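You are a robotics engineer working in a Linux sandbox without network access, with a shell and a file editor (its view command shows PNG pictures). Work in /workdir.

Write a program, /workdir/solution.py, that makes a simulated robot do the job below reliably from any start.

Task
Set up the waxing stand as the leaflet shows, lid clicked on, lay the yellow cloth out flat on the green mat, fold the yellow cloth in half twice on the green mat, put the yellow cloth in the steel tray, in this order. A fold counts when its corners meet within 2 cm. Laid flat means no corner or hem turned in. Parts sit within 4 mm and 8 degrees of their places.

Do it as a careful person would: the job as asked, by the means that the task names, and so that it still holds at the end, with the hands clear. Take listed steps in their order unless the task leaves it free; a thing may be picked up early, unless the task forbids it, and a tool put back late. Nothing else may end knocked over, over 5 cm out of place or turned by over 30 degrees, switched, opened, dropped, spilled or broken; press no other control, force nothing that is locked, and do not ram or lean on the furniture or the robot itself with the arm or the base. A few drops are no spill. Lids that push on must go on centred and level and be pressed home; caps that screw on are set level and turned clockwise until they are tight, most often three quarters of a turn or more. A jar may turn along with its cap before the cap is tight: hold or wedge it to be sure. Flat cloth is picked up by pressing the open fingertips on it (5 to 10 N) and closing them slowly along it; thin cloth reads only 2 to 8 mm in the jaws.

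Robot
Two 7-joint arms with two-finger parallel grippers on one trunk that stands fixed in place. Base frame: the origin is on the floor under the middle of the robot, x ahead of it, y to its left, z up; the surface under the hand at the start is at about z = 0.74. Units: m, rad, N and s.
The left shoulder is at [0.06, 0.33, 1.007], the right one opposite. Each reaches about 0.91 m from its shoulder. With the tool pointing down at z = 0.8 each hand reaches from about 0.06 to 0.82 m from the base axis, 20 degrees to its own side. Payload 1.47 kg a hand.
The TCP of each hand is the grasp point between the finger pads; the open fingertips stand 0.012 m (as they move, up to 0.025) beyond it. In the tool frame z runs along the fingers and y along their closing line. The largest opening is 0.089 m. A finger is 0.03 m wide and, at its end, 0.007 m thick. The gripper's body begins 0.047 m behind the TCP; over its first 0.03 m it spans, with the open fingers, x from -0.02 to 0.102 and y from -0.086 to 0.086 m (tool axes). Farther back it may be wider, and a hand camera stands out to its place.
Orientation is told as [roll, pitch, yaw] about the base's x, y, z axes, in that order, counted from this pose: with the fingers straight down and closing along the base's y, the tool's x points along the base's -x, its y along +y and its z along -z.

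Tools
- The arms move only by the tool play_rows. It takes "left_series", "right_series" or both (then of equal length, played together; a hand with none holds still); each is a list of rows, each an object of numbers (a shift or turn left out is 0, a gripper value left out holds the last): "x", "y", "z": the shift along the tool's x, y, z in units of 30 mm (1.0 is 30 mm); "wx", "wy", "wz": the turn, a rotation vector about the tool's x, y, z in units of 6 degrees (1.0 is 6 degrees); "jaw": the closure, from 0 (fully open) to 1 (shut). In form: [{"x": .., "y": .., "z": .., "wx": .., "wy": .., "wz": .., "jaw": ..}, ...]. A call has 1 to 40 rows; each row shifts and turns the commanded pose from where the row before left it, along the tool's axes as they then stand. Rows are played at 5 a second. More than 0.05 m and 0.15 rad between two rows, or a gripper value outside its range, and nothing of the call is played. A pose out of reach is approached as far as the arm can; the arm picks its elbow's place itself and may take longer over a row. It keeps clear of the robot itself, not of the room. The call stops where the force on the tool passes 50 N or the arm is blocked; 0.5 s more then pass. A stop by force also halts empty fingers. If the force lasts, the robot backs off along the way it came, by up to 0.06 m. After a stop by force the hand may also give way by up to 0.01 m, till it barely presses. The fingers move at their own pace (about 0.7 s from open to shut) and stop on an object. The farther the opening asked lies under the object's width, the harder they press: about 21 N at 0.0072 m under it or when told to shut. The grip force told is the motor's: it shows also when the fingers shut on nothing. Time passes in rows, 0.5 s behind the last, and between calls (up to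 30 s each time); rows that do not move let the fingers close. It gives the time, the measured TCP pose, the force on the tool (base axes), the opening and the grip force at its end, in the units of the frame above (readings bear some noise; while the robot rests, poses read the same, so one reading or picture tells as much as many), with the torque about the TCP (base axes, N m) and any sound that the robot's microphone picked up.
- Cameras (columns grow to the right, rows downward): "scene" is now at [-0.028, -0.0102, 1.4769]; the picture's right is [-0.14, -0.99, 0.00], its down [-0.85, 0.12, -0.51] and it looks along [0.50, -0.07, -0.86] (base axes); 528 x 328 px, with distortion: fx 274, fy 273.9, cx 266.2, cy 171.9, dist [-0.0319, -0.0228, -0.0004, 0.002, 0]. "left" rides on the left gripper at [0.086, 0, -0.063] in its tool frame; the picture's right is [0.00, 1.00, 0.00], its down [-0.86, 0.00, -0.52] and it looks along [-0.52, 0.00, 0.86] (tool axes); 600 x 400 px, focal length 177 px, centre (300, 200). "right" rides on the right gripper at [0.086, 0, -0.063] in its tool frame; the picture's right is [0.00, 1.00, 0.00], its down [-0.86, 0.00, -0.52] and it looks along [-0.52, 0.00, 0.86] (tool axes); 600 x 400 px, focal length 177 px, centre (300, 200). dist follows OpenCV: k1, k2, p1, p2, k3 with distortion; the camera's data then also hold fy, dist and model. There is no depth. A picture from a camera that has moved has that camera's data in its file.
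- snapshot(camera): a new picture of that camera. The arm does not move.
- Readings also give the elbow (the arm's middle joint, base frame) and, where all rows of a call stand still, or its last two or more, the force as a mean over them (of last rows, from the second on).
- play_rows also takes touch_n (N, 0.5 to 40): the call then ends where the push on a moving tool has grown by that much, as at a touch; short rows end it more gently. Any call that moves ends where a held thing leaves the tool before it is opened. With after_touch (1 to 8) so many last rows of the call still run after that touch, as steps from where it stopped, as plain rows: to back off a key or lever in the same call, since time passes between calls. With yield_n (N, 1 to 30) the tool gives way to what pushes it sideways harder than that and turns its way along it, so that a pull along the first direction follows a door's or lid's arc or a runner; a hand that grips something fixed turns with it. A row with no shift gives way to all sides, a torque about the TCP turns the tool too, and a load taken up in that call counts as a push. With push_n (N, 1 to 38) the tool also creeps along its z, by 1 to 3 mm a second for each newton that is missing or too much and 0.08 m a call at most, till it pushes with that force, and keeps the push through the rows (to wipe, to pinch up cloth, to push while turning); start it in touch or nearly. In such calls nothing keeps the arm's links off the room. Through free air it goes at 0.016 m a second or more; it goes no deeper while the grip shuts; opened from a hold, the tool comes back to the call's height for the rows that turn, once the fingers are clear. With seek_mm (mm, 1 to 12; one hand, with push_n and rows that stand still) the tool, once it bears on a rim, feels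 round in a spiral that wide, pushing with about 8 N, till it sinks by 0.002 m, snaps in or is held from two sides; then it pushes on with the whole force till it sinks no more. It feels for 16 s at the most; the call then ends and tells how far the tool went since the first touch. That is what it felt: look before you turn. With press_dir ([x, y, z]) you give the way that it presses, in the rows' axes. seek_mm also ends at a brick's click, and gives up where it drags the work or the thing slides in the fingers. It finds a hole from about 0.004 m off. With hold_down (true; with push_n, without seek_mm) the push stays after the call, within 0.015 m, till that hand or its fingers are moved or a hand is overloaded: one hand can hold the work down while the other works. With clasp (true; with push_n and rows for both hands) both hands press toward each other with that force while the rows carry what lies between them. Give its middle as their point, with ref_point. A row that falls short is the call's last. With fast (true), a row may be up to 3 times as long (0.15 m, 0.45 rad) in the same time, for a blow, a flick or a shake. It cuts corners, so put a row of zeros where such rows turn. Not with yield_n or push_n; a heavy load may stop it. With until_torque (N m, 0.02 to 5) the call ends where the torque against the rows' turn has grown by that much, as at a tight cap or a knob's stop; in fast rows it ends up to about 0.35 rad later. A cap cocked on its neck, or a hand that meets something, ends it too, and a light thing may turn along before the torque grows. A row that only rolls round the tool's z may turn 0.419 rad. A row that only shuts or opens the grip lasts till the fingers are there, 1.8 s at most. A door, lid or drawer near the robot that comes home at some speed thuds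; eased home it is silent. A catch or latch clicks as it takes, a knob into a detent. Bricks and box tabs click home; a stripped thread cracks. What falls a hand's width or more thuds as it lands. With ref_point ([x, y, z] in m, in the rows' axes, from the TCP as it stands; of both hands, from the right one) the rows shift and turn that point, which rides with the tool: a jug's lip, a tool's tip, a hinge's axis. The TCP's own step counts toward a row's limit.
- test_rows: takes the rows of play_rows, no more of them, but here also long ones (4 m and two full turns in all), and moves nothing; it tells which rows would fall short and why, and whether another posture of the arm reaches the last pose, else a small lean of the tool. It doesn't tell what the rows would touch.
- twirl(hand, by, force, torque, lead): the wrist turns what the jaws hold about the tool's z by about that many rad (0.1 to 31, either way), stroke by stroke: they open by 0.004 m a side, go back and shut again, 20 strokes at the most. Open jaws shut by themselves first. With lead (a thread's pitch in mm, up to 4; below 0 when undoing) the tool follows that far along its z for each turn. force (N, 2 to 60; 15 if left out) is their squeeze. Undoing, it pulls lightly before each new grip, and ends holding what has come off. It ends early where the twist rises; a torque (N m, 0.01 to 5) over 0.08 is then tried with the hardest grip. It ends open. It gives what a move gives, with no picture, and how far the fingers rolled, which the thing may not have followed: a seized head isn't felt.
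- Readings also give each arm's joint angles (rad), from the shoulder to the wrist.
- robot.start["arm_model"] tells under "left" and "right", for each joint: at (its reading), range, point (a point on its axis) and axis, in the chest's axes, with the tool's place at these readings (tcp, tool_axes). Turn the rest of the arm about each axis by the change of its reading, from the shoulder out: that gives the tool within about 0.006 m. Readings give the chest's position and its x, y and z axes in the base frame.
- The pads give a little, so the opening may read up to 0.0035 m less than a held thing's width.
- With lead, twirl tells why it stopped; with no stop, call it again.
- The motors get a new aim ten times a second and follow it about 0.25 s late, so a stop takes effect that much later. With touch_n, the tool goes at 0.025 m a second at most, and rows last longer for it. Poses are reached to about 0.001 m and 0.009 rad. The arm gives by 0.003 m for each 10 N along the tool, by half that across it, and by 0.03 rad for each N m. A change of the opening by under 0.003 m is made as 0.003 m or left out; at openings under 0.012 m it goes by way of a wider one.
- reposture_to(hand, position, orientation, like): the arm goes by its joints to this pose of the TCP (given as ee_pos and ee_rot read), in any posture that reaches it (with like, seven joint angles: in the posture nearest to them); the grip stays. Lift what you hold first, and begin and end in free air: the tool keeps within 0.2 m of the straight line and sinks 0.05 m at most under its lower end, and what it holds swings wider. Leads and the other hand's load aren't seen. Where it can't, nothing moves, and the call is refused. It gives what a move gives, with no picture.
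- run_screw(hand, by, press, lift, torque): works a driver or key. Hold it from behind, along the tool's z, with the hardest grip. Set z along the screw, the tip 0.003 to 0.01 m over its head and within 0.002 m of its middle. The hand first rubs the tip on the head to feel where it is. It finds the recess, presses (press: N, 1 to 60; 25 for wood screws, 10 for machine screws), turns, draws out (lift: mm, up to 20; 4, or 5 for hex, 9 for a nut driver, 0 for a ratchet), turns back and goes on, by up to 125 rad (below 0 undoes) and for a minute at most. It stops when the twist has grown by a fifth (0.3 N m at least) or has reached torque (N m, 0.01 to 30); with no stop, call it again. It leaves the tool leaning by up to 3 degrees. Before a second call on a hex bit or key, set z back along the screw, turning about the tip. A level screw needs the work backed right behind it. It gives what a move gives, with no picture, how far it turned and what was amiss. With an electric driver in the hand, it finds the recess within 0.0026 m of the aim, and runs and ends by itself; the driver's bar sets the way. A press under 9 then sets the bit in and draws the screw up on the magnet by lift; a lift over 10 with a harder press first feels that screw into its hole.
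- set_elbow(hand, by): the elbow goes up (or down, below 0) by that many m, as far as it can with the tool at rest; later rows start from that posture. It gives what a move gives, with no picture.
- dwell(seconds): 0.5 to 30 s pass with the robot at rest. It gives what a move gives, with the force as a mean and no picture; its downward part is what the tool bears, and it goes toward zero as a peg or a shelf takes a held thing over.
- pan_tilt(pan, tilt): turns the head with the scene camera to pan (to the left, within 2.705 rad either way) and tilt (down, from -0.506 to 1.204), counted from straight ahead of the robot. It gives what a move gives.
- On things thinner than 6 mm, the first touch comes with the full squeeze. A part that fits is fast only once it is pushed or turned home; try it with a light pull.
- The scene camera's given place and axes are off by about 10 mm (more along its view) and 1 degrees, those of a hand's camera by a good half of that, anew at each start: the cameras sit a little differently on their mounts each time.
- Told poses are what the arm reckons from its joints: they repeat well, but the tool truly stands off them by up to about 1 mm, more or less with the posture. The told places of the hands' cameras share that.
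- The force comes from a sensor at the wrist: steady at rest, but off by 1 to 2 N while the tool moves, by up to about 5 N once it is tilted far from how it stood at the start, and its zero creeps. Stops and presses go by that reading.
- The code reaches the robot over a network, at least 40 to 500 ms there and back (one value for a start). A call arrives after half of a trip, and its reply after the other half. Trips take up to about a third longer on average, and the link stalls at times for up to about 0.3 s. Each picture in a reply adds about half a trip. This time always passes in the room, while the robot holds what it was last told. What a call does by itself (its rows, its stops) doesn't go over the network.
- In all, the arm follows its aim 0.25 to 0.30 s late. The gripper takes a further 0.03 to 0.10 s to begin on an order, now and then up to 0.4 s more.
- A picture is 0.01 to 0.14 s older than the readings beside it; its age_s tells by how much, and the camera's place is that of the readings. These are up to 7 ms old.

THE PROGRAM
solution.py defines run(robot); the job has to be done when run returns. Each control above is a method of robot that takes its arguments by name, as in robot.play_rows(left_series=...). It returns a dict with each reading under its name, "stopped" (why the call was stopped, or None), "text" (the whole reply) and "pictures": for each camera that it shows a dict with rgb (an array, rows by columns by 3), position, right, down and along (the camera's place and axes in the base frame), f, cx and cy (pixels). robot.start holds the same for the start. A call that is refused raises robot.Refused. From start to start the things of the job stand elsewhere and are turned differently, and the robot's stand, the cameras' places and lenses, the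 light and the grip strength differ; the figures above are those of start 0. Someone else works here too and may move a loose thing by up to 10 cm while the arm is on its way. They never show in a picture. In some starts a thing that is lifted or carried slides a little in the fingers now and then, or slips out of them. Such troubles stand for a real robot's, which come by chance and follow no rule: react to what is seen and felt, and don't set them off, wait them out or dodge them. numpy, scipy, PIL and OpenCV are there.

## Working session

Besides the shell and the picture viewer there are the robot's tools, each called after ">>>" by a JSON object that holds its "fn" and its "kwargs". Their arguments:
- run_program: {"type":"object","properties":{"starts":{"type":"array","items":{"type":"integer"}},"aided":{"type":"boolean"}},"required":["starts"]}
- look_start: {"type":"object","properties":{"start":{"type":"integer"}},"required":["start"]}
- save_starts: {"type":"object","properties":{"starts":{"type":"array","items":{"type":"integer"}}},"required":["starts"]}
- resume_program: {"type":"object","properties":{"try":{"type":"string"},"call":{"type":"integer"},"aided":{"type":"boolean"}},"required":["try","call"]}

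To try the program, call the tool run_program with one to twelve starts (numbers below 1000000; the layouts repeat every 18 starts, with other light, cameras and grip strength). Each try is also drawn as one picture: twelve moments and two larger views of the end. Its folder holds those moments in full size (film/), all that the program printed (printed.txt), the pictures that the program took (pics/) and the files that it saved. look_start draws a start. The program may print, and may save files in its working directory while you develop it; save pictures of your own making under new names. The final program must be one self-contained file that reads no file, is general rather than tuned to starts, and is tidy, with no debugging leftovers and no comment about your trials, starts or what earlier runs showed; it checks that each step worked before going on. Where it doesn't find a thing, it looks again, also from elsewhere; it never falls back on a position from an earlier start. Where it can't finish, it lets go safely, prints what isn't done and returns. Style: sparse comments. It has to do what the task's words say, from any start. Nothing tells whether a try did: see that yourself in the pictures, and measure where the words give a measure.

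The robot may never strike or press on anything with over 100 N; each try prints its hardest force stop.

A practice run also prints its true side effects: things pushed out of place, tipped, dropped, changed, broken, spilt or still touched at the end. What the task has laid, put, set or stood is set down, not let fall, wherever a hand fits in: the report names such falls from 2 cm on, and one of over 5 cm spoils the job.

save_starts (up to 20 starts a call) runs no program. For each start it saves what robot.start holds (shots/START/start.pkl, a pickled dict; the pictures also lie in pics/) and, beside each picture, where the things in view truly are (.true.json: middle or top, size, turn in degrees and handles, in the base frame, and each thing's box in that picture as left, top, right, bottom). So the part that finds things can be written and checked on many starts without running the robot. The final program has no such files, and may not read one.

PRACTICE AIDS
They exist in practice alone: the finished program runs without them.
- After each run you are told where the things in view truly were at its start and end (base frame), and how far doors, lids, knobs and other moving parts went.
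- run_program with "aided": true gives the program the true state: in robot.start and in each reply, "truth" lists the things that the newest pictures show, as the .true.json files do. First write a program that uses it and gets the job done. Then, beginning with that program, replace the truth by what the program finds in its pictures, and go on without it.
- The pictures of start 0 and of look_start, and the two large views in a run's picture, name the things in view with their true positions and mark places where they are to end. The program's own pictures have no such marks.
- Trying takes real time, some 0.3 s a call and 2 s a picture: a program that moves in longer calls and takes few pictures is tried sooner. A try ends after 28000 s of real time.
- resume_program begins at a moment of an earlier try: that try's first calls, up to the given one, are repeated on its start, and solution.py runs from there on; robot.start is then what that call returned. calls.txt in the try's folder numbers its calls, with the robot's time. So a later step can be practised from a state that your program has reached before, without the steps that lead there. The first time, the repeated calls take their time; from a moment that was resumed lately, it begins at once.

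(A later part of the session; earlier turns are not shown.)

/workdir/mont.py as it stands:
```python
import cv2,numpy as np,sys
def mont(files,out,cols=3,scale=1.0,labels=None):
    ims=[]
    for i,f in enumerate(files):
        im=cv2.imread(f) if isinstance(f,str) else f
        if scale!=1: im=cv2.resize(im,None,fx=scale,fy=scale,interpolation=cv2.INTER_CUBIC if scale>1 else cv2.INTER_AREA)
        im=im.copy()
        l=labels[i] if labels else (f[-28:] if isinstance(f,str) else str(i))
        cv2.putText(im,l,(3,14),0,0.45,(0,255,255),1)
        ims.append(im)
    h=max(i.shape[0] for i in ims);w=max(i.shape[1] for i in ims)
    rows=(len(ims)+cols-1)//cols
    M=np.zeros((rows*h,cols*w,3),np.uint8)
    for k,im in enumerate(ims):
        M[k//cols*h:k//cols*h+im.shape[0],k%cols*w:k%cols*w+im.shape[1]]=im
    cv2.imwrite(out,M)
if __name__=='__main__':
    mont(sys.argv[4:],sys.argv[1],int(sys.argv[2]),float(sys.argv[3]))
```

View /workdir/v/a.png

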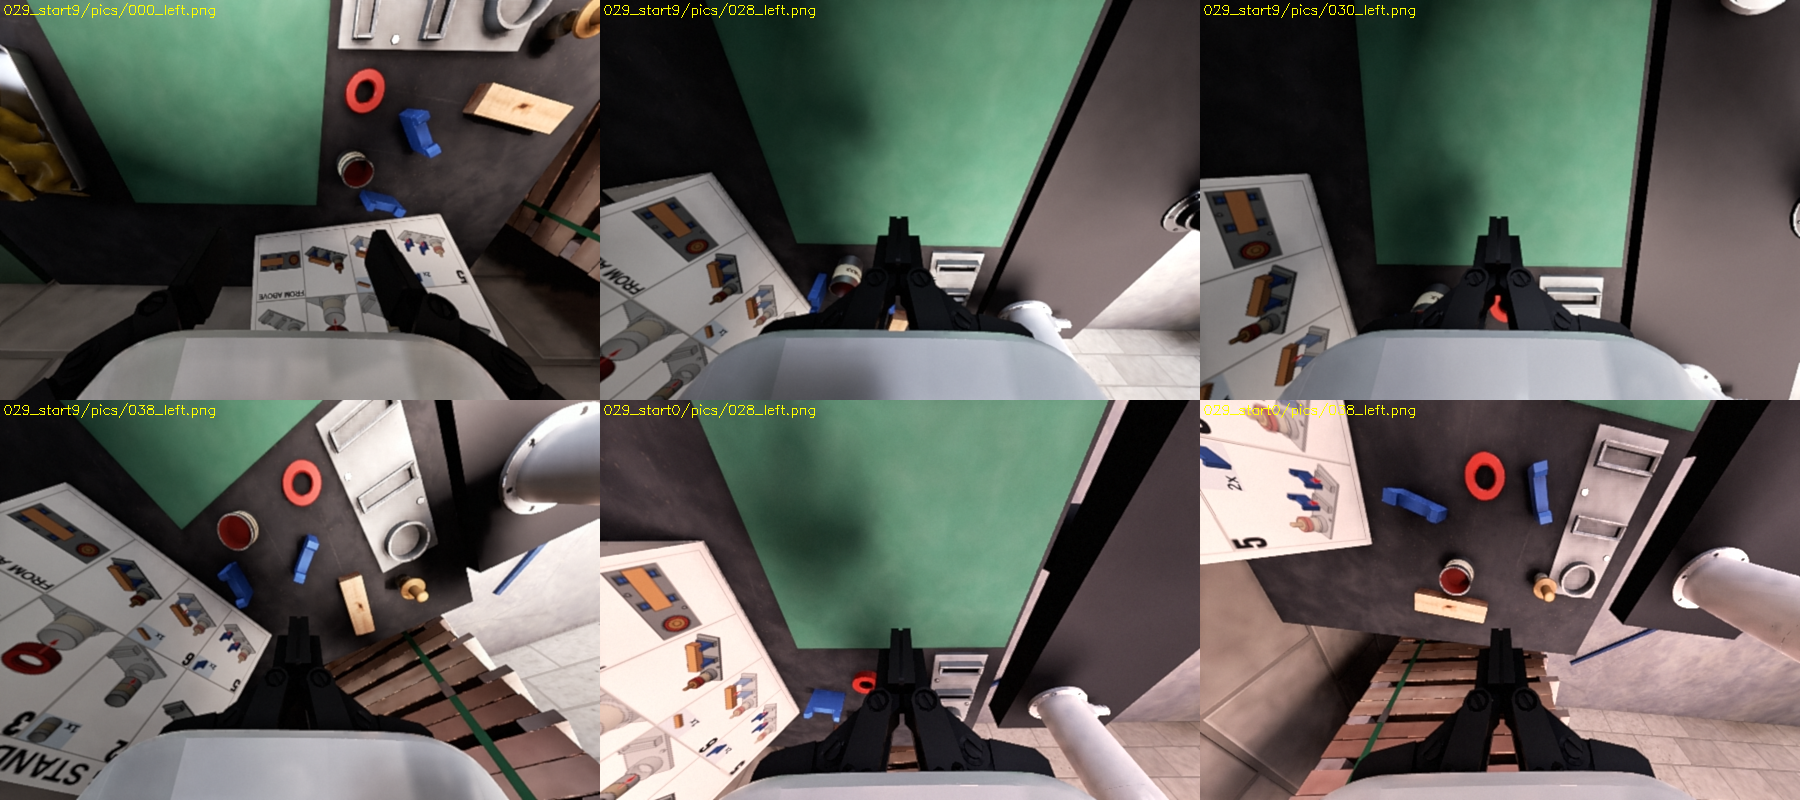

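```bash
cd /workdir; ls; cat dev/motion.py; echo ------; cat dev/dbg.py; echo ------; cat dev/cam.py; cat dev/lay.py
```

```text
crop.py
dev
last.sh
mont.py
pics
pr.sh
runs
shots
solution.py
start0
v
import numpy as np
import cv2
from scipy import ndimage
from scipy.optimize import least_squares
from scipy.spatial.transform import Rotation

HANDS = ('left', 'right')
SIDE = {'left': 1, 'right': -1}
SHOULDER = {h: np.array([0.06, 0.33 * s, 1.007]) for h, s in SIDE.items()}
FINGERS_DOWN = np.diag([-1.0, 1.0, -1.0])
OPENING = 0.089
ARM_SPAN = 0.63
UP = np.array([0.0, 0.0, 1.0])


class Trouble(Exception):
    pass


def rotvec(v):
    return Rotation.from_rotvec(v).as_matrix()


def heading(a):
    return np.array([np.cos(a), np.sin(a)])


def bearing(v):
    return float(np.arctan2(v[1], v[0]))


def wrap(a, period=2 * np.pi):
    return (a + period / 2) % period - period / 2


def unit(v):
    return np.asarray(v, float) / max(np.linalg.norm(v), 1e-9)


def at(xy, z):
    return np.array([xy[0], xy[1], z], float)


def jaw_for(width):
    return float(np.clip(1 - width / OPENING, 0, 1))


class Pose:
    """Place of the TCP, yaw (not wrapped) and lean: the way the fingers point off the plumb line, in rad."""

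    def __init__(self, p, yaw, lean=(0.0, 0.0)):
        self.p, self.yaw, self.lean = np.array(p, float), float(yaw), np.array(lean, float)

    @property
    def R(self):
        return rotvec([self.lean[1], -self.lean[0], 0]) @ rotvec([0, 0, self.yaw]) @ FINGERS_DOWN

    @staticmethod
    def of(p, R, near):
        z = R[:, 2]
        lean = unit(z[:2]) * np.arccos(np.clip(-z[2], -1, 1))
        flat = rotvec([-lean[1], lean[0], 0]) @ R @ FINGERS_DOWN
        return Pose(p, near + wrap(bearing(flat[:2, 0]) - near), lean)

    def shifted(self, d):
        return Pose(self.p + d, self.yaw, self.lean)

    def raised(self, z):
        return Pose(at(self.p, z), self.yaw, self.lean)

    def toward(self, other, t):
        return Pose(self.p + t * (other.p - self.p), self.yaw + t * (other.yaw - self.yaw),
                    self.lean + t * (other.lean - self.lean))


def azimuth(hand, p):
    return bearing(np.asarray(p)[:2] - SHOULDER[hand][:2])


def stretch(hand, pose):
    """Distance from shoulder to wrist that the pose takes."""
    z = pose.R[:, 2]
    a = pose.p - 0.247 * z - SHOULDER[hand]
    along = a @ z
    return float(np.hypot(along, np.linalg.norm(a - along * z) - 0.076))


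def wrist_room(hand, p, yaw):
    """How far the last joint stays from its ends, in rad."""
    return np.pi - 0.09 - abs(SIDE[hand] * (yaw - azimuth(hand, p)) - np.pi)


def reaching(hand, p, yaw, way=None, most=0.9):
    """The pose at p that leans no more than the reach needs."""
    way = heading(azimuth(hand, p)) if way is None else way
    for lean in np.arange(0, most + 0.01, 0.02):
        pose = Pose(p, yaw, lean * way)
        if stretch(hand, pose) <= ARM_SPAN:
            break
    return pose


class Body:
    """Moves the arms and keeps the newest readings."""

    def __init__(self, robot):
        self.robot = robot
        self.state = dict(robot.start)
        self.aim = {h: self.pose(h) for h in HANDS}

    def call(self, name, **args):
        reply = getattr(self.robot, name)(**args)
        self.state.update({k: v for k, v in reply.items() if k != 'pictures'})
        return reply

    def pose(self, hand):
        p = np.array(self.state[hand + '_ee_pos'])
        R = Rotation.from_euler('xyz', self.state[hand + '_ee_rot']).as_matrix() @ FINGERS_DOWN
        near = azimuth(hand, p) + SIDE[hand] * (self.state[hand + '_joint angles'][6] + np.pi)
        return Pose.of(p, R, near)

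    def width(self, hand):
        return self.state[hand + '_gripper_width']

    def force(self, hand):
        return np.array(self.state[hand + '_force'])

    @staticmethod
    def rows_through(poses):
        rows = []
        for a, b in zip(poses, poses[1:]):
            shift = a.R.T @ (b.p - a.p) / 0.03
            turn = Rotation.from_matrix(a.R.T @ b.R).as_rotvec() / np.radians(6)
            rows.append(dict(zip(('x', 'y', 'z', 'wx', 'wy', 'wz'), map(float, (*shift, *turn)))))
        return rows

    def steps(self, routes, step):
        tracks = {h: [self.aim[h]] for h in routes}
        for leg in zip(*routes.values()):
            legs = {h: (tracks[h][-1], b) for h, b in zip(routes, leg)}
            n = max(max(np.linalg.norm(b.p - a.p) / step,
                        np.hypot(b.yaw - a.yaw, np.linalg.norm(b.lean - a.lean)) / 0.135)
                    for a, b in legs.values())
            n = max(1, int(np.ceil(n - 1e-6)))
            for h, (a, b) in legs.items():
                tracks[h] += [a.toward(b, (i + 1) / n) for i in range(n)]
        return tracks

    def follow(self, routes, step=0.045, jaw=None, rest=0, **options):
        """Takes the hands through their lists of poses; tells whether they got to the end."""
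        tracks = self.steps(routes, step)
        for track in tracks.values():
            track += [track[-1]] * rest
        count = len(next(iter(tracks.values()))) - 1
        for i in range(0, count, 40):
            series = {}
            for h, track in tracks.items():
                rows = series[h + '_series'] = self.rows_through(track[i:i + 41])
                closure = jaw.get(h) if isinstance(jaw, dict) else jaw
                if closure is not None:
                    rows[0]['jaw'] = float(closure)
            reply = self.call('play_rows', **series, **options)
            arrived = not reply['stopped']
            for h, track in tracks.items():
                goal, now = track[min(i + 40, count)], self.pose(h)
                near = np.linalg.norm(now.p - goal.p) < 0.004 and np.linalg.norm(now.R - goal.R) < 0.06
                self.aim[h] = goal if near and not reply['stopped'] else now
                arrived = arrived and near
            if not arrived:
                return False
        return True

    def go(self, hand, *poses, **options):
        return self.follow({hand: poses}, **options)

    def grip(self, hands, closures, **options):
        rows = [{'jaw': float(c)} for c in closures]
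        reply = self.call('play_rows', **{h + '_series': rows for h in hands}, **options)
        if 'push_n' in options:
            self.aim.update({h: self.pose(h) for h in hands})
        return reply
------

import time, pickle
def truth(b,name):
    return [t for t in b.state.get('truth',[]) if t['name']==name]
def cl(b):
    c=truth(b,'yellow cloth')
    return (c[0]['own_corners'],c[0]['lies_open'],c[0]['top_z']) if c else None
def brief(b,tag='',hands=HANDS):
    s=b.state
    print('%s t=%.1f'%(tag,s['clock']),*['%s %s F%s w%.4f'%(h[0],s[h+'_ee_pos'],s[h+'_force'],s[h+'_gripper_width']) for h in hands],cl(b))
_call=Body.call
def call2(s,name,**k):
    o=_call(s,name,**k)
    extra=[l for l in o['text'].split('\n') if not any(l.startswith(w) for w in('clock','left_','right_','chest','head','left joints','right joints','pictures','taken'))]
    if extra: print('   >>',name,[e[:220] for e in extra])
    return o
Body.call=call2
def snap(b,c): return b.call('snapshot',camera=c)['pictures'][c]
def pinch(b,poses,w0=0.03,push=6,zt=0.743):
    j0=jaw_for(w0)
    b.follow({h:[p.raised(0.80),p.raised(zt+0.032)] for h,p in poses.items()},jaw=j0)
    hs=list(poses)
    b.grip(hs,[j0]*5+list(np.linspace(j0,1,6))+[1],push_n=push)
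    brief(b,'pinched',hs)
def tip(w): return 0.012+0.013*np.sqrt(max(0,1-(w/0.089)**2))
def pinch(b,poses,w0=0.045,push=7,zt=0.743,n=8,verbose=True):
    j0=jaw_for(w0)
    b.follow({h:[p.raised(0.80),p.raised(zt+tip(w0)+0.006)] for h,p in poses.items()},jaw=j0)
    hs=list(poses)
    b.grip(hs,[j0]*8,push_n=push)
    if verbose: brief(b,'pressed',hs)
    b.grip(hs,list(np.linspace(j0,1,n+1))[1:]+[1,1],push_n=push)
    brief(b,'pinched w0=%.3f push=%g n=%d'%(w0,push,n),hs)
def take(b,h,P,tries=((0.055,5),(0.065,5),(0.075,7))):
    for w0,push in tries:
        pinch(b,{h:P},w0,push,n=6,verbose=False)
        b.go(h,b.aim[h].shifted([0,0,0.03]),step=0.015);brief(b,'lift',[h])
        if b.width(h)>0.001: return True
    raise Trouble('no pinch')
def own(b): return np.array(cl(b)[0])
def pinch2(b,poses,shift,w0=0.05,push=5,zt=0.743,n=8):
    """poses: start centre; shift: dict of base-frame xy shifts while closing"""
    j0=jaw_for(w0);hs=list(poses)
    b.follow({h:[p.raised(0.80),p.raised(zt+tip(w0)+0.006)] for h,p in poses.items()},jaw=j0)
    b.grip(hs,[j0]*7,push_n=push)
    series={}
    for h in hs:
        d=b.aim[h].R.T@at(shift[h],0)/n/0.03
        series[h+'_series']=[dict(x=float(d[0]),y=float(d[1]),jaw=float(j)) for j in np.linspace(j0,1,n+1)[1:]]+[dict(jaw=1.)]*2
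    b.call('play_rows',**series,push_n=push);b.aim.update({h:b.pose(h) for h in hs})
    brief(b,'pinched',hs)
def edge_pinch(b,pts,ins,yaws,w0=0.04,s=0.028,k=1.0,push=5,n=8,lean=None,zt=0.743):
    hs=list(pts);j0=jaw_for(w0)
    P={}
    for h in hs:
        L=np.zeros(2) if lean is None else lean[h]
        t=np.linalg.norm(L)
        # lowest fingertip edge on the aimed point
        xy=pts[h]+(s-w0/2)*ins[h]
        z=zt+0.006+tip(w0)*np.cos(t)+0.015*np.sin(t)
        if t>0: xy=xy-unit(L)*(tip(w0)*np.sin(t)-0.008*np.cos(t))
        P[h]=Pose(at(xy,z),yaws[h],L)
    b.follow({h:[P[h].raised(0.81),P[h]] for h in hs},jaw=j0)
    b.grip(hs,[j0]*7,push_n=push)
    series={}
    for h in hs:
        d=b.aim[h].R.T@at((k-0.5)*w0*ins[h],0)/n/0.03
        series[h+'_series']=[dict(x=float(d[0]),y=float(d[1]),jaw=float(j)) for j in np.linspace(j0,1,n+1)[1:]]+[dict(jaw=1.)]*2
    b.call('play_rows',**series,push_n=push);b.aim.update({h:b.pose(h) for h in hs})

def gaps(b):
    c=own(b);print('   gaps',[round(1000*np.linalg.norm(c[i]-c[j])) for i,j in((0,3),(1,2),(0,1),(2,3),(0,2),(1,3))])
def arch(A,Z,z0,slope=0.7,top=0.085):
    X=np.linalg.norm(Z.p[:2]-A.p[:2])
    return [A.toward(Z,s).raised(z0+min(top,slope*X*min(s,1-s))) for s in (0.1,0.3,0.5,0.7,0.85,1)]
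def gpinch(b,spec,push=6,n=8,zt=0.745,high=0.81):
    """spec[h]=dict(pt=edge point, ins=inward, yaw, w0, out=outer pad's place inside the edge, k, tilt=outer finger lower, lean)"""
    hs=list(spec);P={};J={}
    for h,s in spec.items():
        w0=s['w0'];J[h]=jaw_for(w0);t=s.get('tilt',0)
        L=t*s['ins']+s.get('lean',np.zeros(2))
        xy=s['pt']+(s['out']+w0/2)*s['ins']-L*tip(w0)
        z=zt+0.005+tip(w0)+abs(t)*w0/2+0.015*np.linalg.norm(s.get('lean',0))
        P[h]=Pose(at(xy,z),s['yaw'],L)
    b.follow({h:[P[h].raised(high),P[h]] for h in hs},jaw=J)
    b.call('play_rows',**{h+'_series':[dict(jaw=J[h])]*7 for h in hs},push_n=push);b.aim.update({h:b.pose(h) for h in hs})
    brief(b,'pressed',hs)
    series={}
    for h,s in spec.items():
        d=b.aim[h].R.T@at((s['k']-0.5)*s['w0']*s['ins'],0)/n/0.03
        series[h+'_series']=[dict(x=float(d[0]),y=float(d[1]),z=float(d[2]),jaw=float(j)) for j in np.linspace(J[h],1,n+1)[1:]]+[dict(jaw=1.)]*2
    b.call('play_rows',**series,push_n=push);b.aim.update({h:b.pose(h) for h in hs})
    brief(b,'pinched',hs)
def shut(b,hs,push=None):
    for i in range(2):
        if max(b.width(h) for h in hs)>0.004:
            b.grip(hs,[1,1],**({'push_n':push} if push else {}));brief(b,'reshut',hs)
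def probe(b,routes,step=0.2):
    series={}
    for h,r in routes.items():
        series[h+'_series']=b.rows_through([b.aim[h]]+list(r))
    o=b.robot.test_rows(**series)
    return o
def dpinch(b,h,pt,ins,yaw,s=0.022,drag=0.012,gap=0.005,push=6,lean=(0,0),zt=0.743,n=7,high=0.82):
    """pt: where the low corner of the finger goes on the edge"""
    w0=s+drag+gap;j0=jaw_for(w0);L=np.array(lean,float);t=np.linalg.norm(L)
    xy=pt+(s-w0/2)*ins
    if t>0: xy=xy-unit(L)*(tip(w0)*np.sin(t)-0.015*np.cos(t))
    P=Pose(at(xy,zt+0.006+tip(w0)*np.cos(t)+0.015*np.sin(t)),yaw,L)
    ok=b.go(h,P.raised(high),P,jaw=j0)
    if not ok: brief(b,'SHORT');raise Trouble('short')
    R=P.R.T;down=list(map(float,R@[0,0,-1]))
    def row(d,j):
        d=R@at(d,0)/0.03
        return dict(x=float(d[0]),y=float(d[1]),z=float(d[2]),jaw=float(j))
    b.call('play_rows',**{h+'_series':[dict(jaw=j0)]*7},push_n=push,press_dir=down);b.aim[h]=b.pose(h)
    rows=[row(drag/3*ins,j0)]*3 if drag else []
    rows+=[row(w0/2/n*ins,j) for j in np.linspace(j0,1,n+1)[1:]]+[dict(jaw=1.)]*2
    b.call('play_rows',**{h+'_series':rows},push_n=push,press_dir=down);b.aim[h]=b.pose(h)
    brief(b,'pinched',[h])
    if b.width(h)>0.004: b.grip([h],[1,1]);brief(b,'reshut',[h])
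------
import json,cv2,numpy as np
def load(f):
    d=json.load(open(f[:-4]+'.json'));d['rgb']=cv2.imread(f)[...,::-1].copy();return d
def proj(d,P):
    P=np.asarray(P,float)-d['position'];z=P@np.array(d['along'])
    return np.stack([d['cx']+d['f']*(P@np.array(d['right']))/z,d['cy']+d['f']*(P@np.array(d['down']))/z],-1)
import json,glob,numpy as np
def things(s):
    T={}
    for f in glob.glob(f'/workdir/shots/{s}/pics/*.true.json'):
        for t in json.load(open(f))['things']:
            p=t.get('centre') or t.get('top_centre') or t.get('top')
            T[(t['name'],tuple(p))]=dict(t,p=p)
    return list(T.values())
if __name__=='__main__':
  for s in range(18):
    T=things(s)
    def g(n): return [(t['p'][0],t['p'][1],int(t['yaw'])) for t in T if t['name']==n]
    print(s,'mat',g('green mat'),'tray',g('steel tray'),'leaf',g('leaflet'))
```

```bash
cd /workdir; tail -n 80 solution.py; ls runs/029_start0 runs/029_start0/pics | head -80; cat runs/029_start0/log.txt | head -50
```

```text
    def steps(self, routes, step):
        tracks = {h: [self.aim[h]] for h in routes}
        for leg in zip(*routes.values()):
            legs = {h: (tracks[h][-1], b) for h, b in zip(routes, leg)}
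            n = max(max(np.linalg.norm(b.p - a.p) / step,
                        np.hypot(b.yaw - a.yaw, np.linalg.norm(b.lean - a.lean)) / 0.135)
                    for a, b in legs.values())
            n = max(1, int(np.ceil(n - 1e-6)))
            for h, (a, b) in legs.items():
                tracks[h] += [a.toward(b, (i + 1) / n) for i in range(n)]
        return tracks

    def follow(self, routes, step=0.045, jaw=None, rest=0, **options):
        """Takes the hands through their lists of poses; tells whether they got to the end."""
        tracks = self.steps(routes, step)
        for track in tracks.values():
            track += [track[-1]] * rest
        count = len(next(iter(tracks.values()))) - 1
        for i in range(0, count, 40):
            series = {}
            for h, track in tracks.items():
                rows = series[h + '_series'] = self.rows_through(track[i:i + 41])
                closure = jaw.get(h) if isinstance(jaw, dict) else jaw
                if closure is not None:
                    rows[0]['jaw'] = float(closure)
            reply = self.call('play_rows', **series, **options)
            arrived = not reply['stopped']
            for h, track in tracks.items():
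                goal, now = track[min(i + 40, count)], self.pose(h)
                near = np.linalg.norm(now.p - goal.p) < 0.004 and np.linalg.norm(now.R - goal.R) < 0.06
                self.aim[h] = goal if near and not reply['stopped'] else now
                arrived = arrived and near
            if not arrived:
                return False
        return True

    def go(self, hand, *poses, **options):
        return self.follow({hand: poses}, **options)

    def grip(self, hands, closures, **options):
        rows = [{'jaw': float(c)} for c in closures]
        reply = self.call('play_rows', **{h + '_series': rows for h in hands}, **options)
        if 'push_n' in options:
            self.aim.update({h: self.pose(h) for h in hands})
        return reply
def viewpoint(hand, target, height, yaw, lean=(0, 0)):
    pose = Pose([0, 0, 0], yaw, lean)
    ray = pose.R @ np.array([-0.216, 0, 0.976])
    pose.p = at(target, 0.74) + ray * height / ray[2] - pose.R @ np.array([0.086, 0, -0.063])
    while stretch(hand, pose) > ARM_SPAN - 0.02:
        pose = pose.shifted(at(-0.01 * heading(azimuth(hand, pose.p)), 0))
    return pose
def run(robot):
    b=Body(robot);log=open('log.txt','w')
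    m=np.array([t['top'] for t in robot.start['truth'] if t['name']=='green mat'][0][:2])
    def snap(c): return b.call('snapshot',camera=c)
    def visit(h,P):
        P.yaw=azimuth(h,P.p)+SIDE[h]*((SIDE[h]*(P.yaw-azimuth(h,P.p))+0.0)%(2*np.pi))
        ok=b.go(h,P,rest=2);print(h,ok,P.p.round(3),round(np.degrees(P.yaw)),b.state['stopped'],file=log);snap(h)
    park={'left':Pose([0.33,0.5,1.03],2.4),'right':Pose([0.33,-0.55,1.03],-2.4)}
    b.follow({h:[park[h]] for h in HANDS},jaw=1);snap('scene')
    for h in ('right','left'):
        s=SIDE[h]
        for yaw,ht,lean in ((180,0.3,0),(180,0.19,0),(90,0.24,0),(90,0.26,0.4),(10,0.3,0)):
            visit(h,viewpoint(h,m,ht,s*np.radians(yaw),[0,-s*lean]))
        if h=='right':
            tr=[t['centre'] for t in robot.start['truth'] if t['name']=='steel tray']
            tr=tr[0][:2] if tr else m+[0,-0.37]
            for yaw,ht in ((-45,0.25),(-135,0.25)): visit(h,viewpoint(h,tr,ht,np.radians(yaw)))
            b.go(h,park[h])
    h='left'
    for d,yaw,ht in (([0.04,0.36],25,0.32),([0.04,0.38],100,0.32),([-0.11,0.34],25,0.2),([-0.11,0.34],90,0.22),([-0.11,0.27],25,0.17),([-0.11,0.42],25,0.17),([-0.11,0.34],180,0.2)):
        visit(h,viewpoint(h,m+d,ht,np.radians(yaw)))
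    for t in list(b.state['truth']):
        pass
    parts=[t for t in robot.start['truth'] if t['name'] in('wax pot','felt dauber','billet rest','sample billet','pot lid')]
    b.go(h,b.aim[h].raised(0.96));b.grip([h],[0])
    for t in parts:
        P=viewpoint(h,np.array(t['centre'][:2])-[0.03,0.02],0.2,np.radians(40));P.p[0]=min(P.p[0],m[0]+0.18)
        visit(h,P)
runs/029_start0:
calls.txt
film
film.png
log.txt
pics
printed.txt
solution.py

runs/029_start0/pics:
000_left.json
000_left.png
000_right.json
000_right.png
000_scene.json
000_scene.png
002_scene.json
002_scene.png
004_right.json
004_right.png
007_right.json
007_right.png
009_right.json
009_right.png
012_right.json
012_right.png
014_right.json
014_right.png
017_right.json
017_right.png
019_right.json
019_right.png
023_left.json
023_left.png
026_left.json
026_left.png
028_left.json
028_left.png
031_left.json
031_left.png
033_left.json
033_left.png
036_left.json
036_left.png
038_left.json
038_left.png
041_left.json
041_left.png
043_left.json
043_left.png
046_left.json
046_left.png
048_left.json
048_left.png
051_left.json
051_left.png
056_left.json
056_left.png
058_left.json
058_left.png
060_left.json
060_left.png
063_left.json
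063_left.png
065_left.json
065_left.png
067_left.json
067_left.png
right True [ 0.415 -0.055  0.977] -180 None
right True [ 0.391 -0.055  0.867] -180 None
right True [ 0.435 -0.088  0.917] -90 None
right True [ 0.435 -0.158  0.908] -90 None
right True [ 0.454 -0.058  0.977] -10 None
right True [ 0.425 -0.453  0.927] -45 None
right True [ 0.381 -0.453  0.927] -135 None
left True [ 0.415 -0.055  0.977] 180 None
left True [ 0.391 -0.055  0.867] 180 None
left True [ 0.435 -0.022  0.917] 90 None
left True [0.435 0.048 0.908] 90 None
left True [ 0.454 -0.052  0.977] 10 None
left True [0.489 0.311 0.997] 25 None
left True [0.472 0.34  0.997] 100 None
left True [0.363 0.303 0.877] 25 None
left True [0.325 0.322 0.897] 90 None
left True [0.369 0.235 0.847] 25 None
left True [0.369 0.385 0.847] 25 None
left True [0.283 0.285 0.877] 180 None
left True [0.539 0.393 0.877] 40 None
left True [0.385 0.389 0.877] 40 None
left True [0.432 0.252 0.877] 40 None
left True [0.602 0.294 0.877] 40 None
left True [0.552 0.472 0.877] 40 None
left True [0.512 0.244 0.877] 40 None
```

```bash
cd /workdir; ls runs/003_start0/pics | grep png | tr '\n' ' '; python3 mont.py v/a.png 2 1.0 runs/029_start0/pics/{036,038,041,043,046,048}_left.png
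```

```text
000_left.png 000_right.png 000_scene.png 003_left.png 005_left.png 008_left.png 010_left.png 012_left.png 014_left.png 017_left.png 021_left.png 023_left.png 025_left.png 028_left.png 030_left.png 032_left.png 035_left.png 038_right.png 040_right.png 
```

View /workdir/v/a.png

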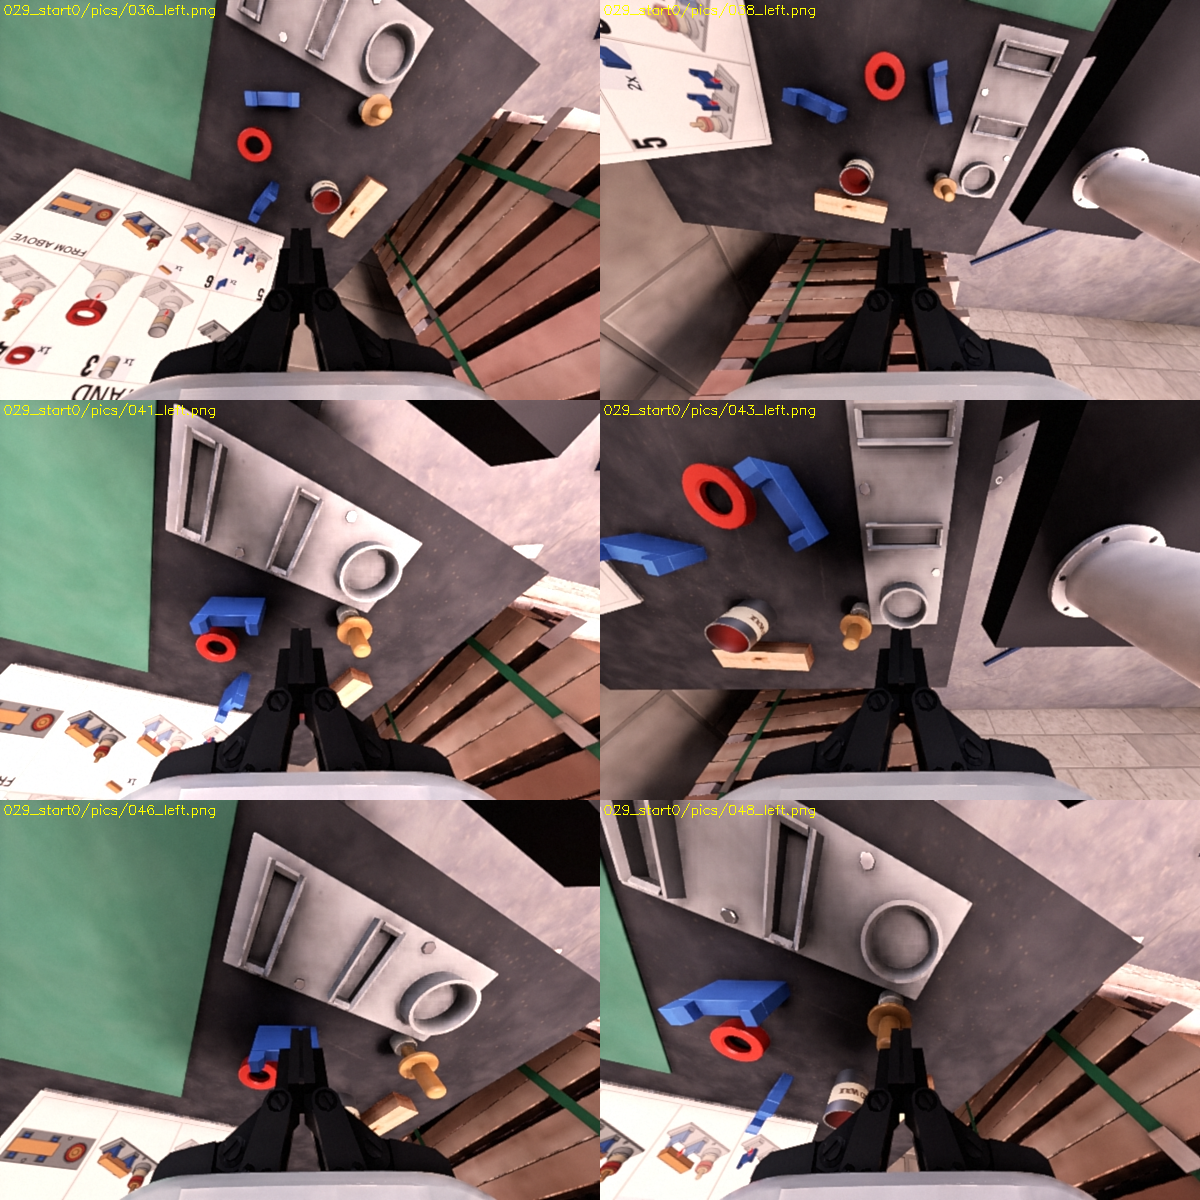

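```bash
cd /workdir; python3 mont.py v/a.png 2 1.3 runs/003_start0/pics/{010,012,014,017}_left.png; cat shots/0/pics/000_left.true.json | head -c 3500
```

```text
{"time_s": 0.0, "things": [{"name": "wax pot", "centre": [0.537, 0.386, 0.769], "size": [0.05, 0.05, 0.058], "yaw": -16.0, "tilt": 0, "foot_top_z": [0.74, 0.798], "box": [384, 187, 424, 222]}, {"name": "felt dauber", "centre": [0.383, 0.382, 0.777], "size": [0.04, 0.04, 0.074], "yaw": -5.0, "tilt": 0, "foot_top_z": [0.74, 0.814], "box": [410, 109, 454, 137]}, {"name": "billet rest", "centre": [0.43, 0.245, 0.767], "size": [0.016, 0.07, 0.054], "yaw": 23.0, "tilt": 0, "foot_top_z": [0.74, 0.794], "box": [318, 137, 365, 169]}, {"name": "billet rest", "centre": [0.6, 0.287, 0.767], "size": [0.016, 0.07, 0.054], "yaw": -104.0, "tilt": 0, "foot_top_z": [0.74, 0.794], "box": [339, 208, 363, 248]}, {"name": "sample billet", "centre": [0.55, 0.465, 0.752], "size": [0.14, 0.04, 0.024], "yaw": 175.0, "tilt": 0, "foot_top_z": [0.74, 0.764], "box": [409, 171, 464, 232]}, {"name": "pot lid", "centre": [0.51, 0.237, 0.748], "size": [0.056, 0.056, 0.016], "yaw": -161.0, "tilt": 0, "foot_top_z": [0.74, 0.756], "box": [316, 174, 344, 201]}, {"name": "yellow cloth", "centre": [0.429, -0.445, 0.763], "corners": [[0.565, -0.412, 0.741], [0.341, -0.397, 0.745], [0.337, -0.497, 0.763], [0.469, -0.527, 0.769]], "top_z": 0.8, "own_corners": [[0.423, -0.402, 0.745], [0.339, -0.497, 0.774], [0.42, -0.467, 0.774], [0.565, -0.412, 0.741]], "lies_open": 0.28, "box": [0, 153, 41, 213]}, {"name": "green mat", "top": [0.435, -0.055, 0.743], "size": [0.39, 0.39], "yaw": -90.0}, {"name": "wax tray", "top": [0.403, -0.431, 0.744], "size": [0.214, 0.214], "yaw": -117.0}, {"name": "steel tray", "centre": [0.403, -0.431, 0.752], "size": [0.22, 0.22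, 0.025], "yaw": -117.0, "tilt": 0, "foot_top_z": [0.74, 0.765], "box": [0, 100, 48, 212]}, {"name": "leaflet", "centre": [0.789, 0.153, 0.873], "size": [0.42, 0.193, 0.265], "yaw": -90.0, "tilt": 0, "foot_top_z": [0.74, 1.005], "box": [193, 248, 398, 375]}]}
```

View /workdir/v/a.png

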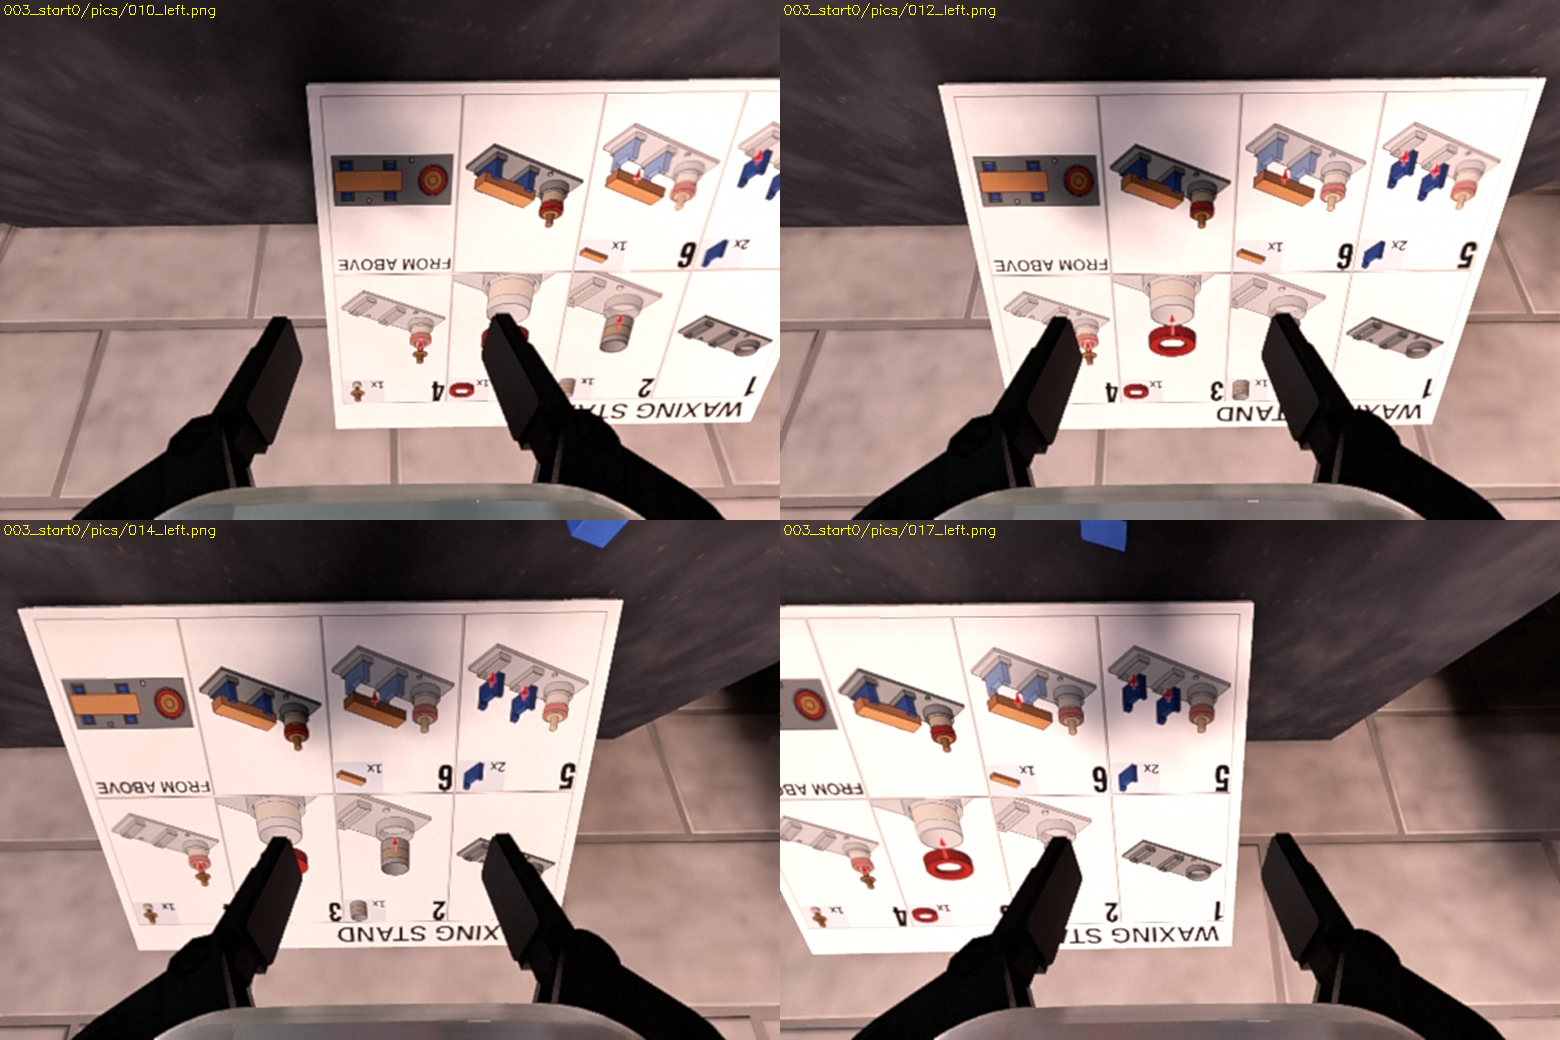

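```bash
cd /workdir; python3 -c "
import cv2,numpy as np
ims=[]
for n,(x,y) in (('010',(245,108)),('012',(140,108)),('014',(40,110))):
    im=cv2.imread(f'runs/003_start0/pics/{n}_left.png')[y:y+62,x:x+118]
    ims.append(cv2.resize(im,None,fx=8,fy=8,interpolation=cv2.INTER_CUBIC))
cv2.imwrite('v/a.png',np.vstack(ims[:2]))"
```

```text
(no output)
```

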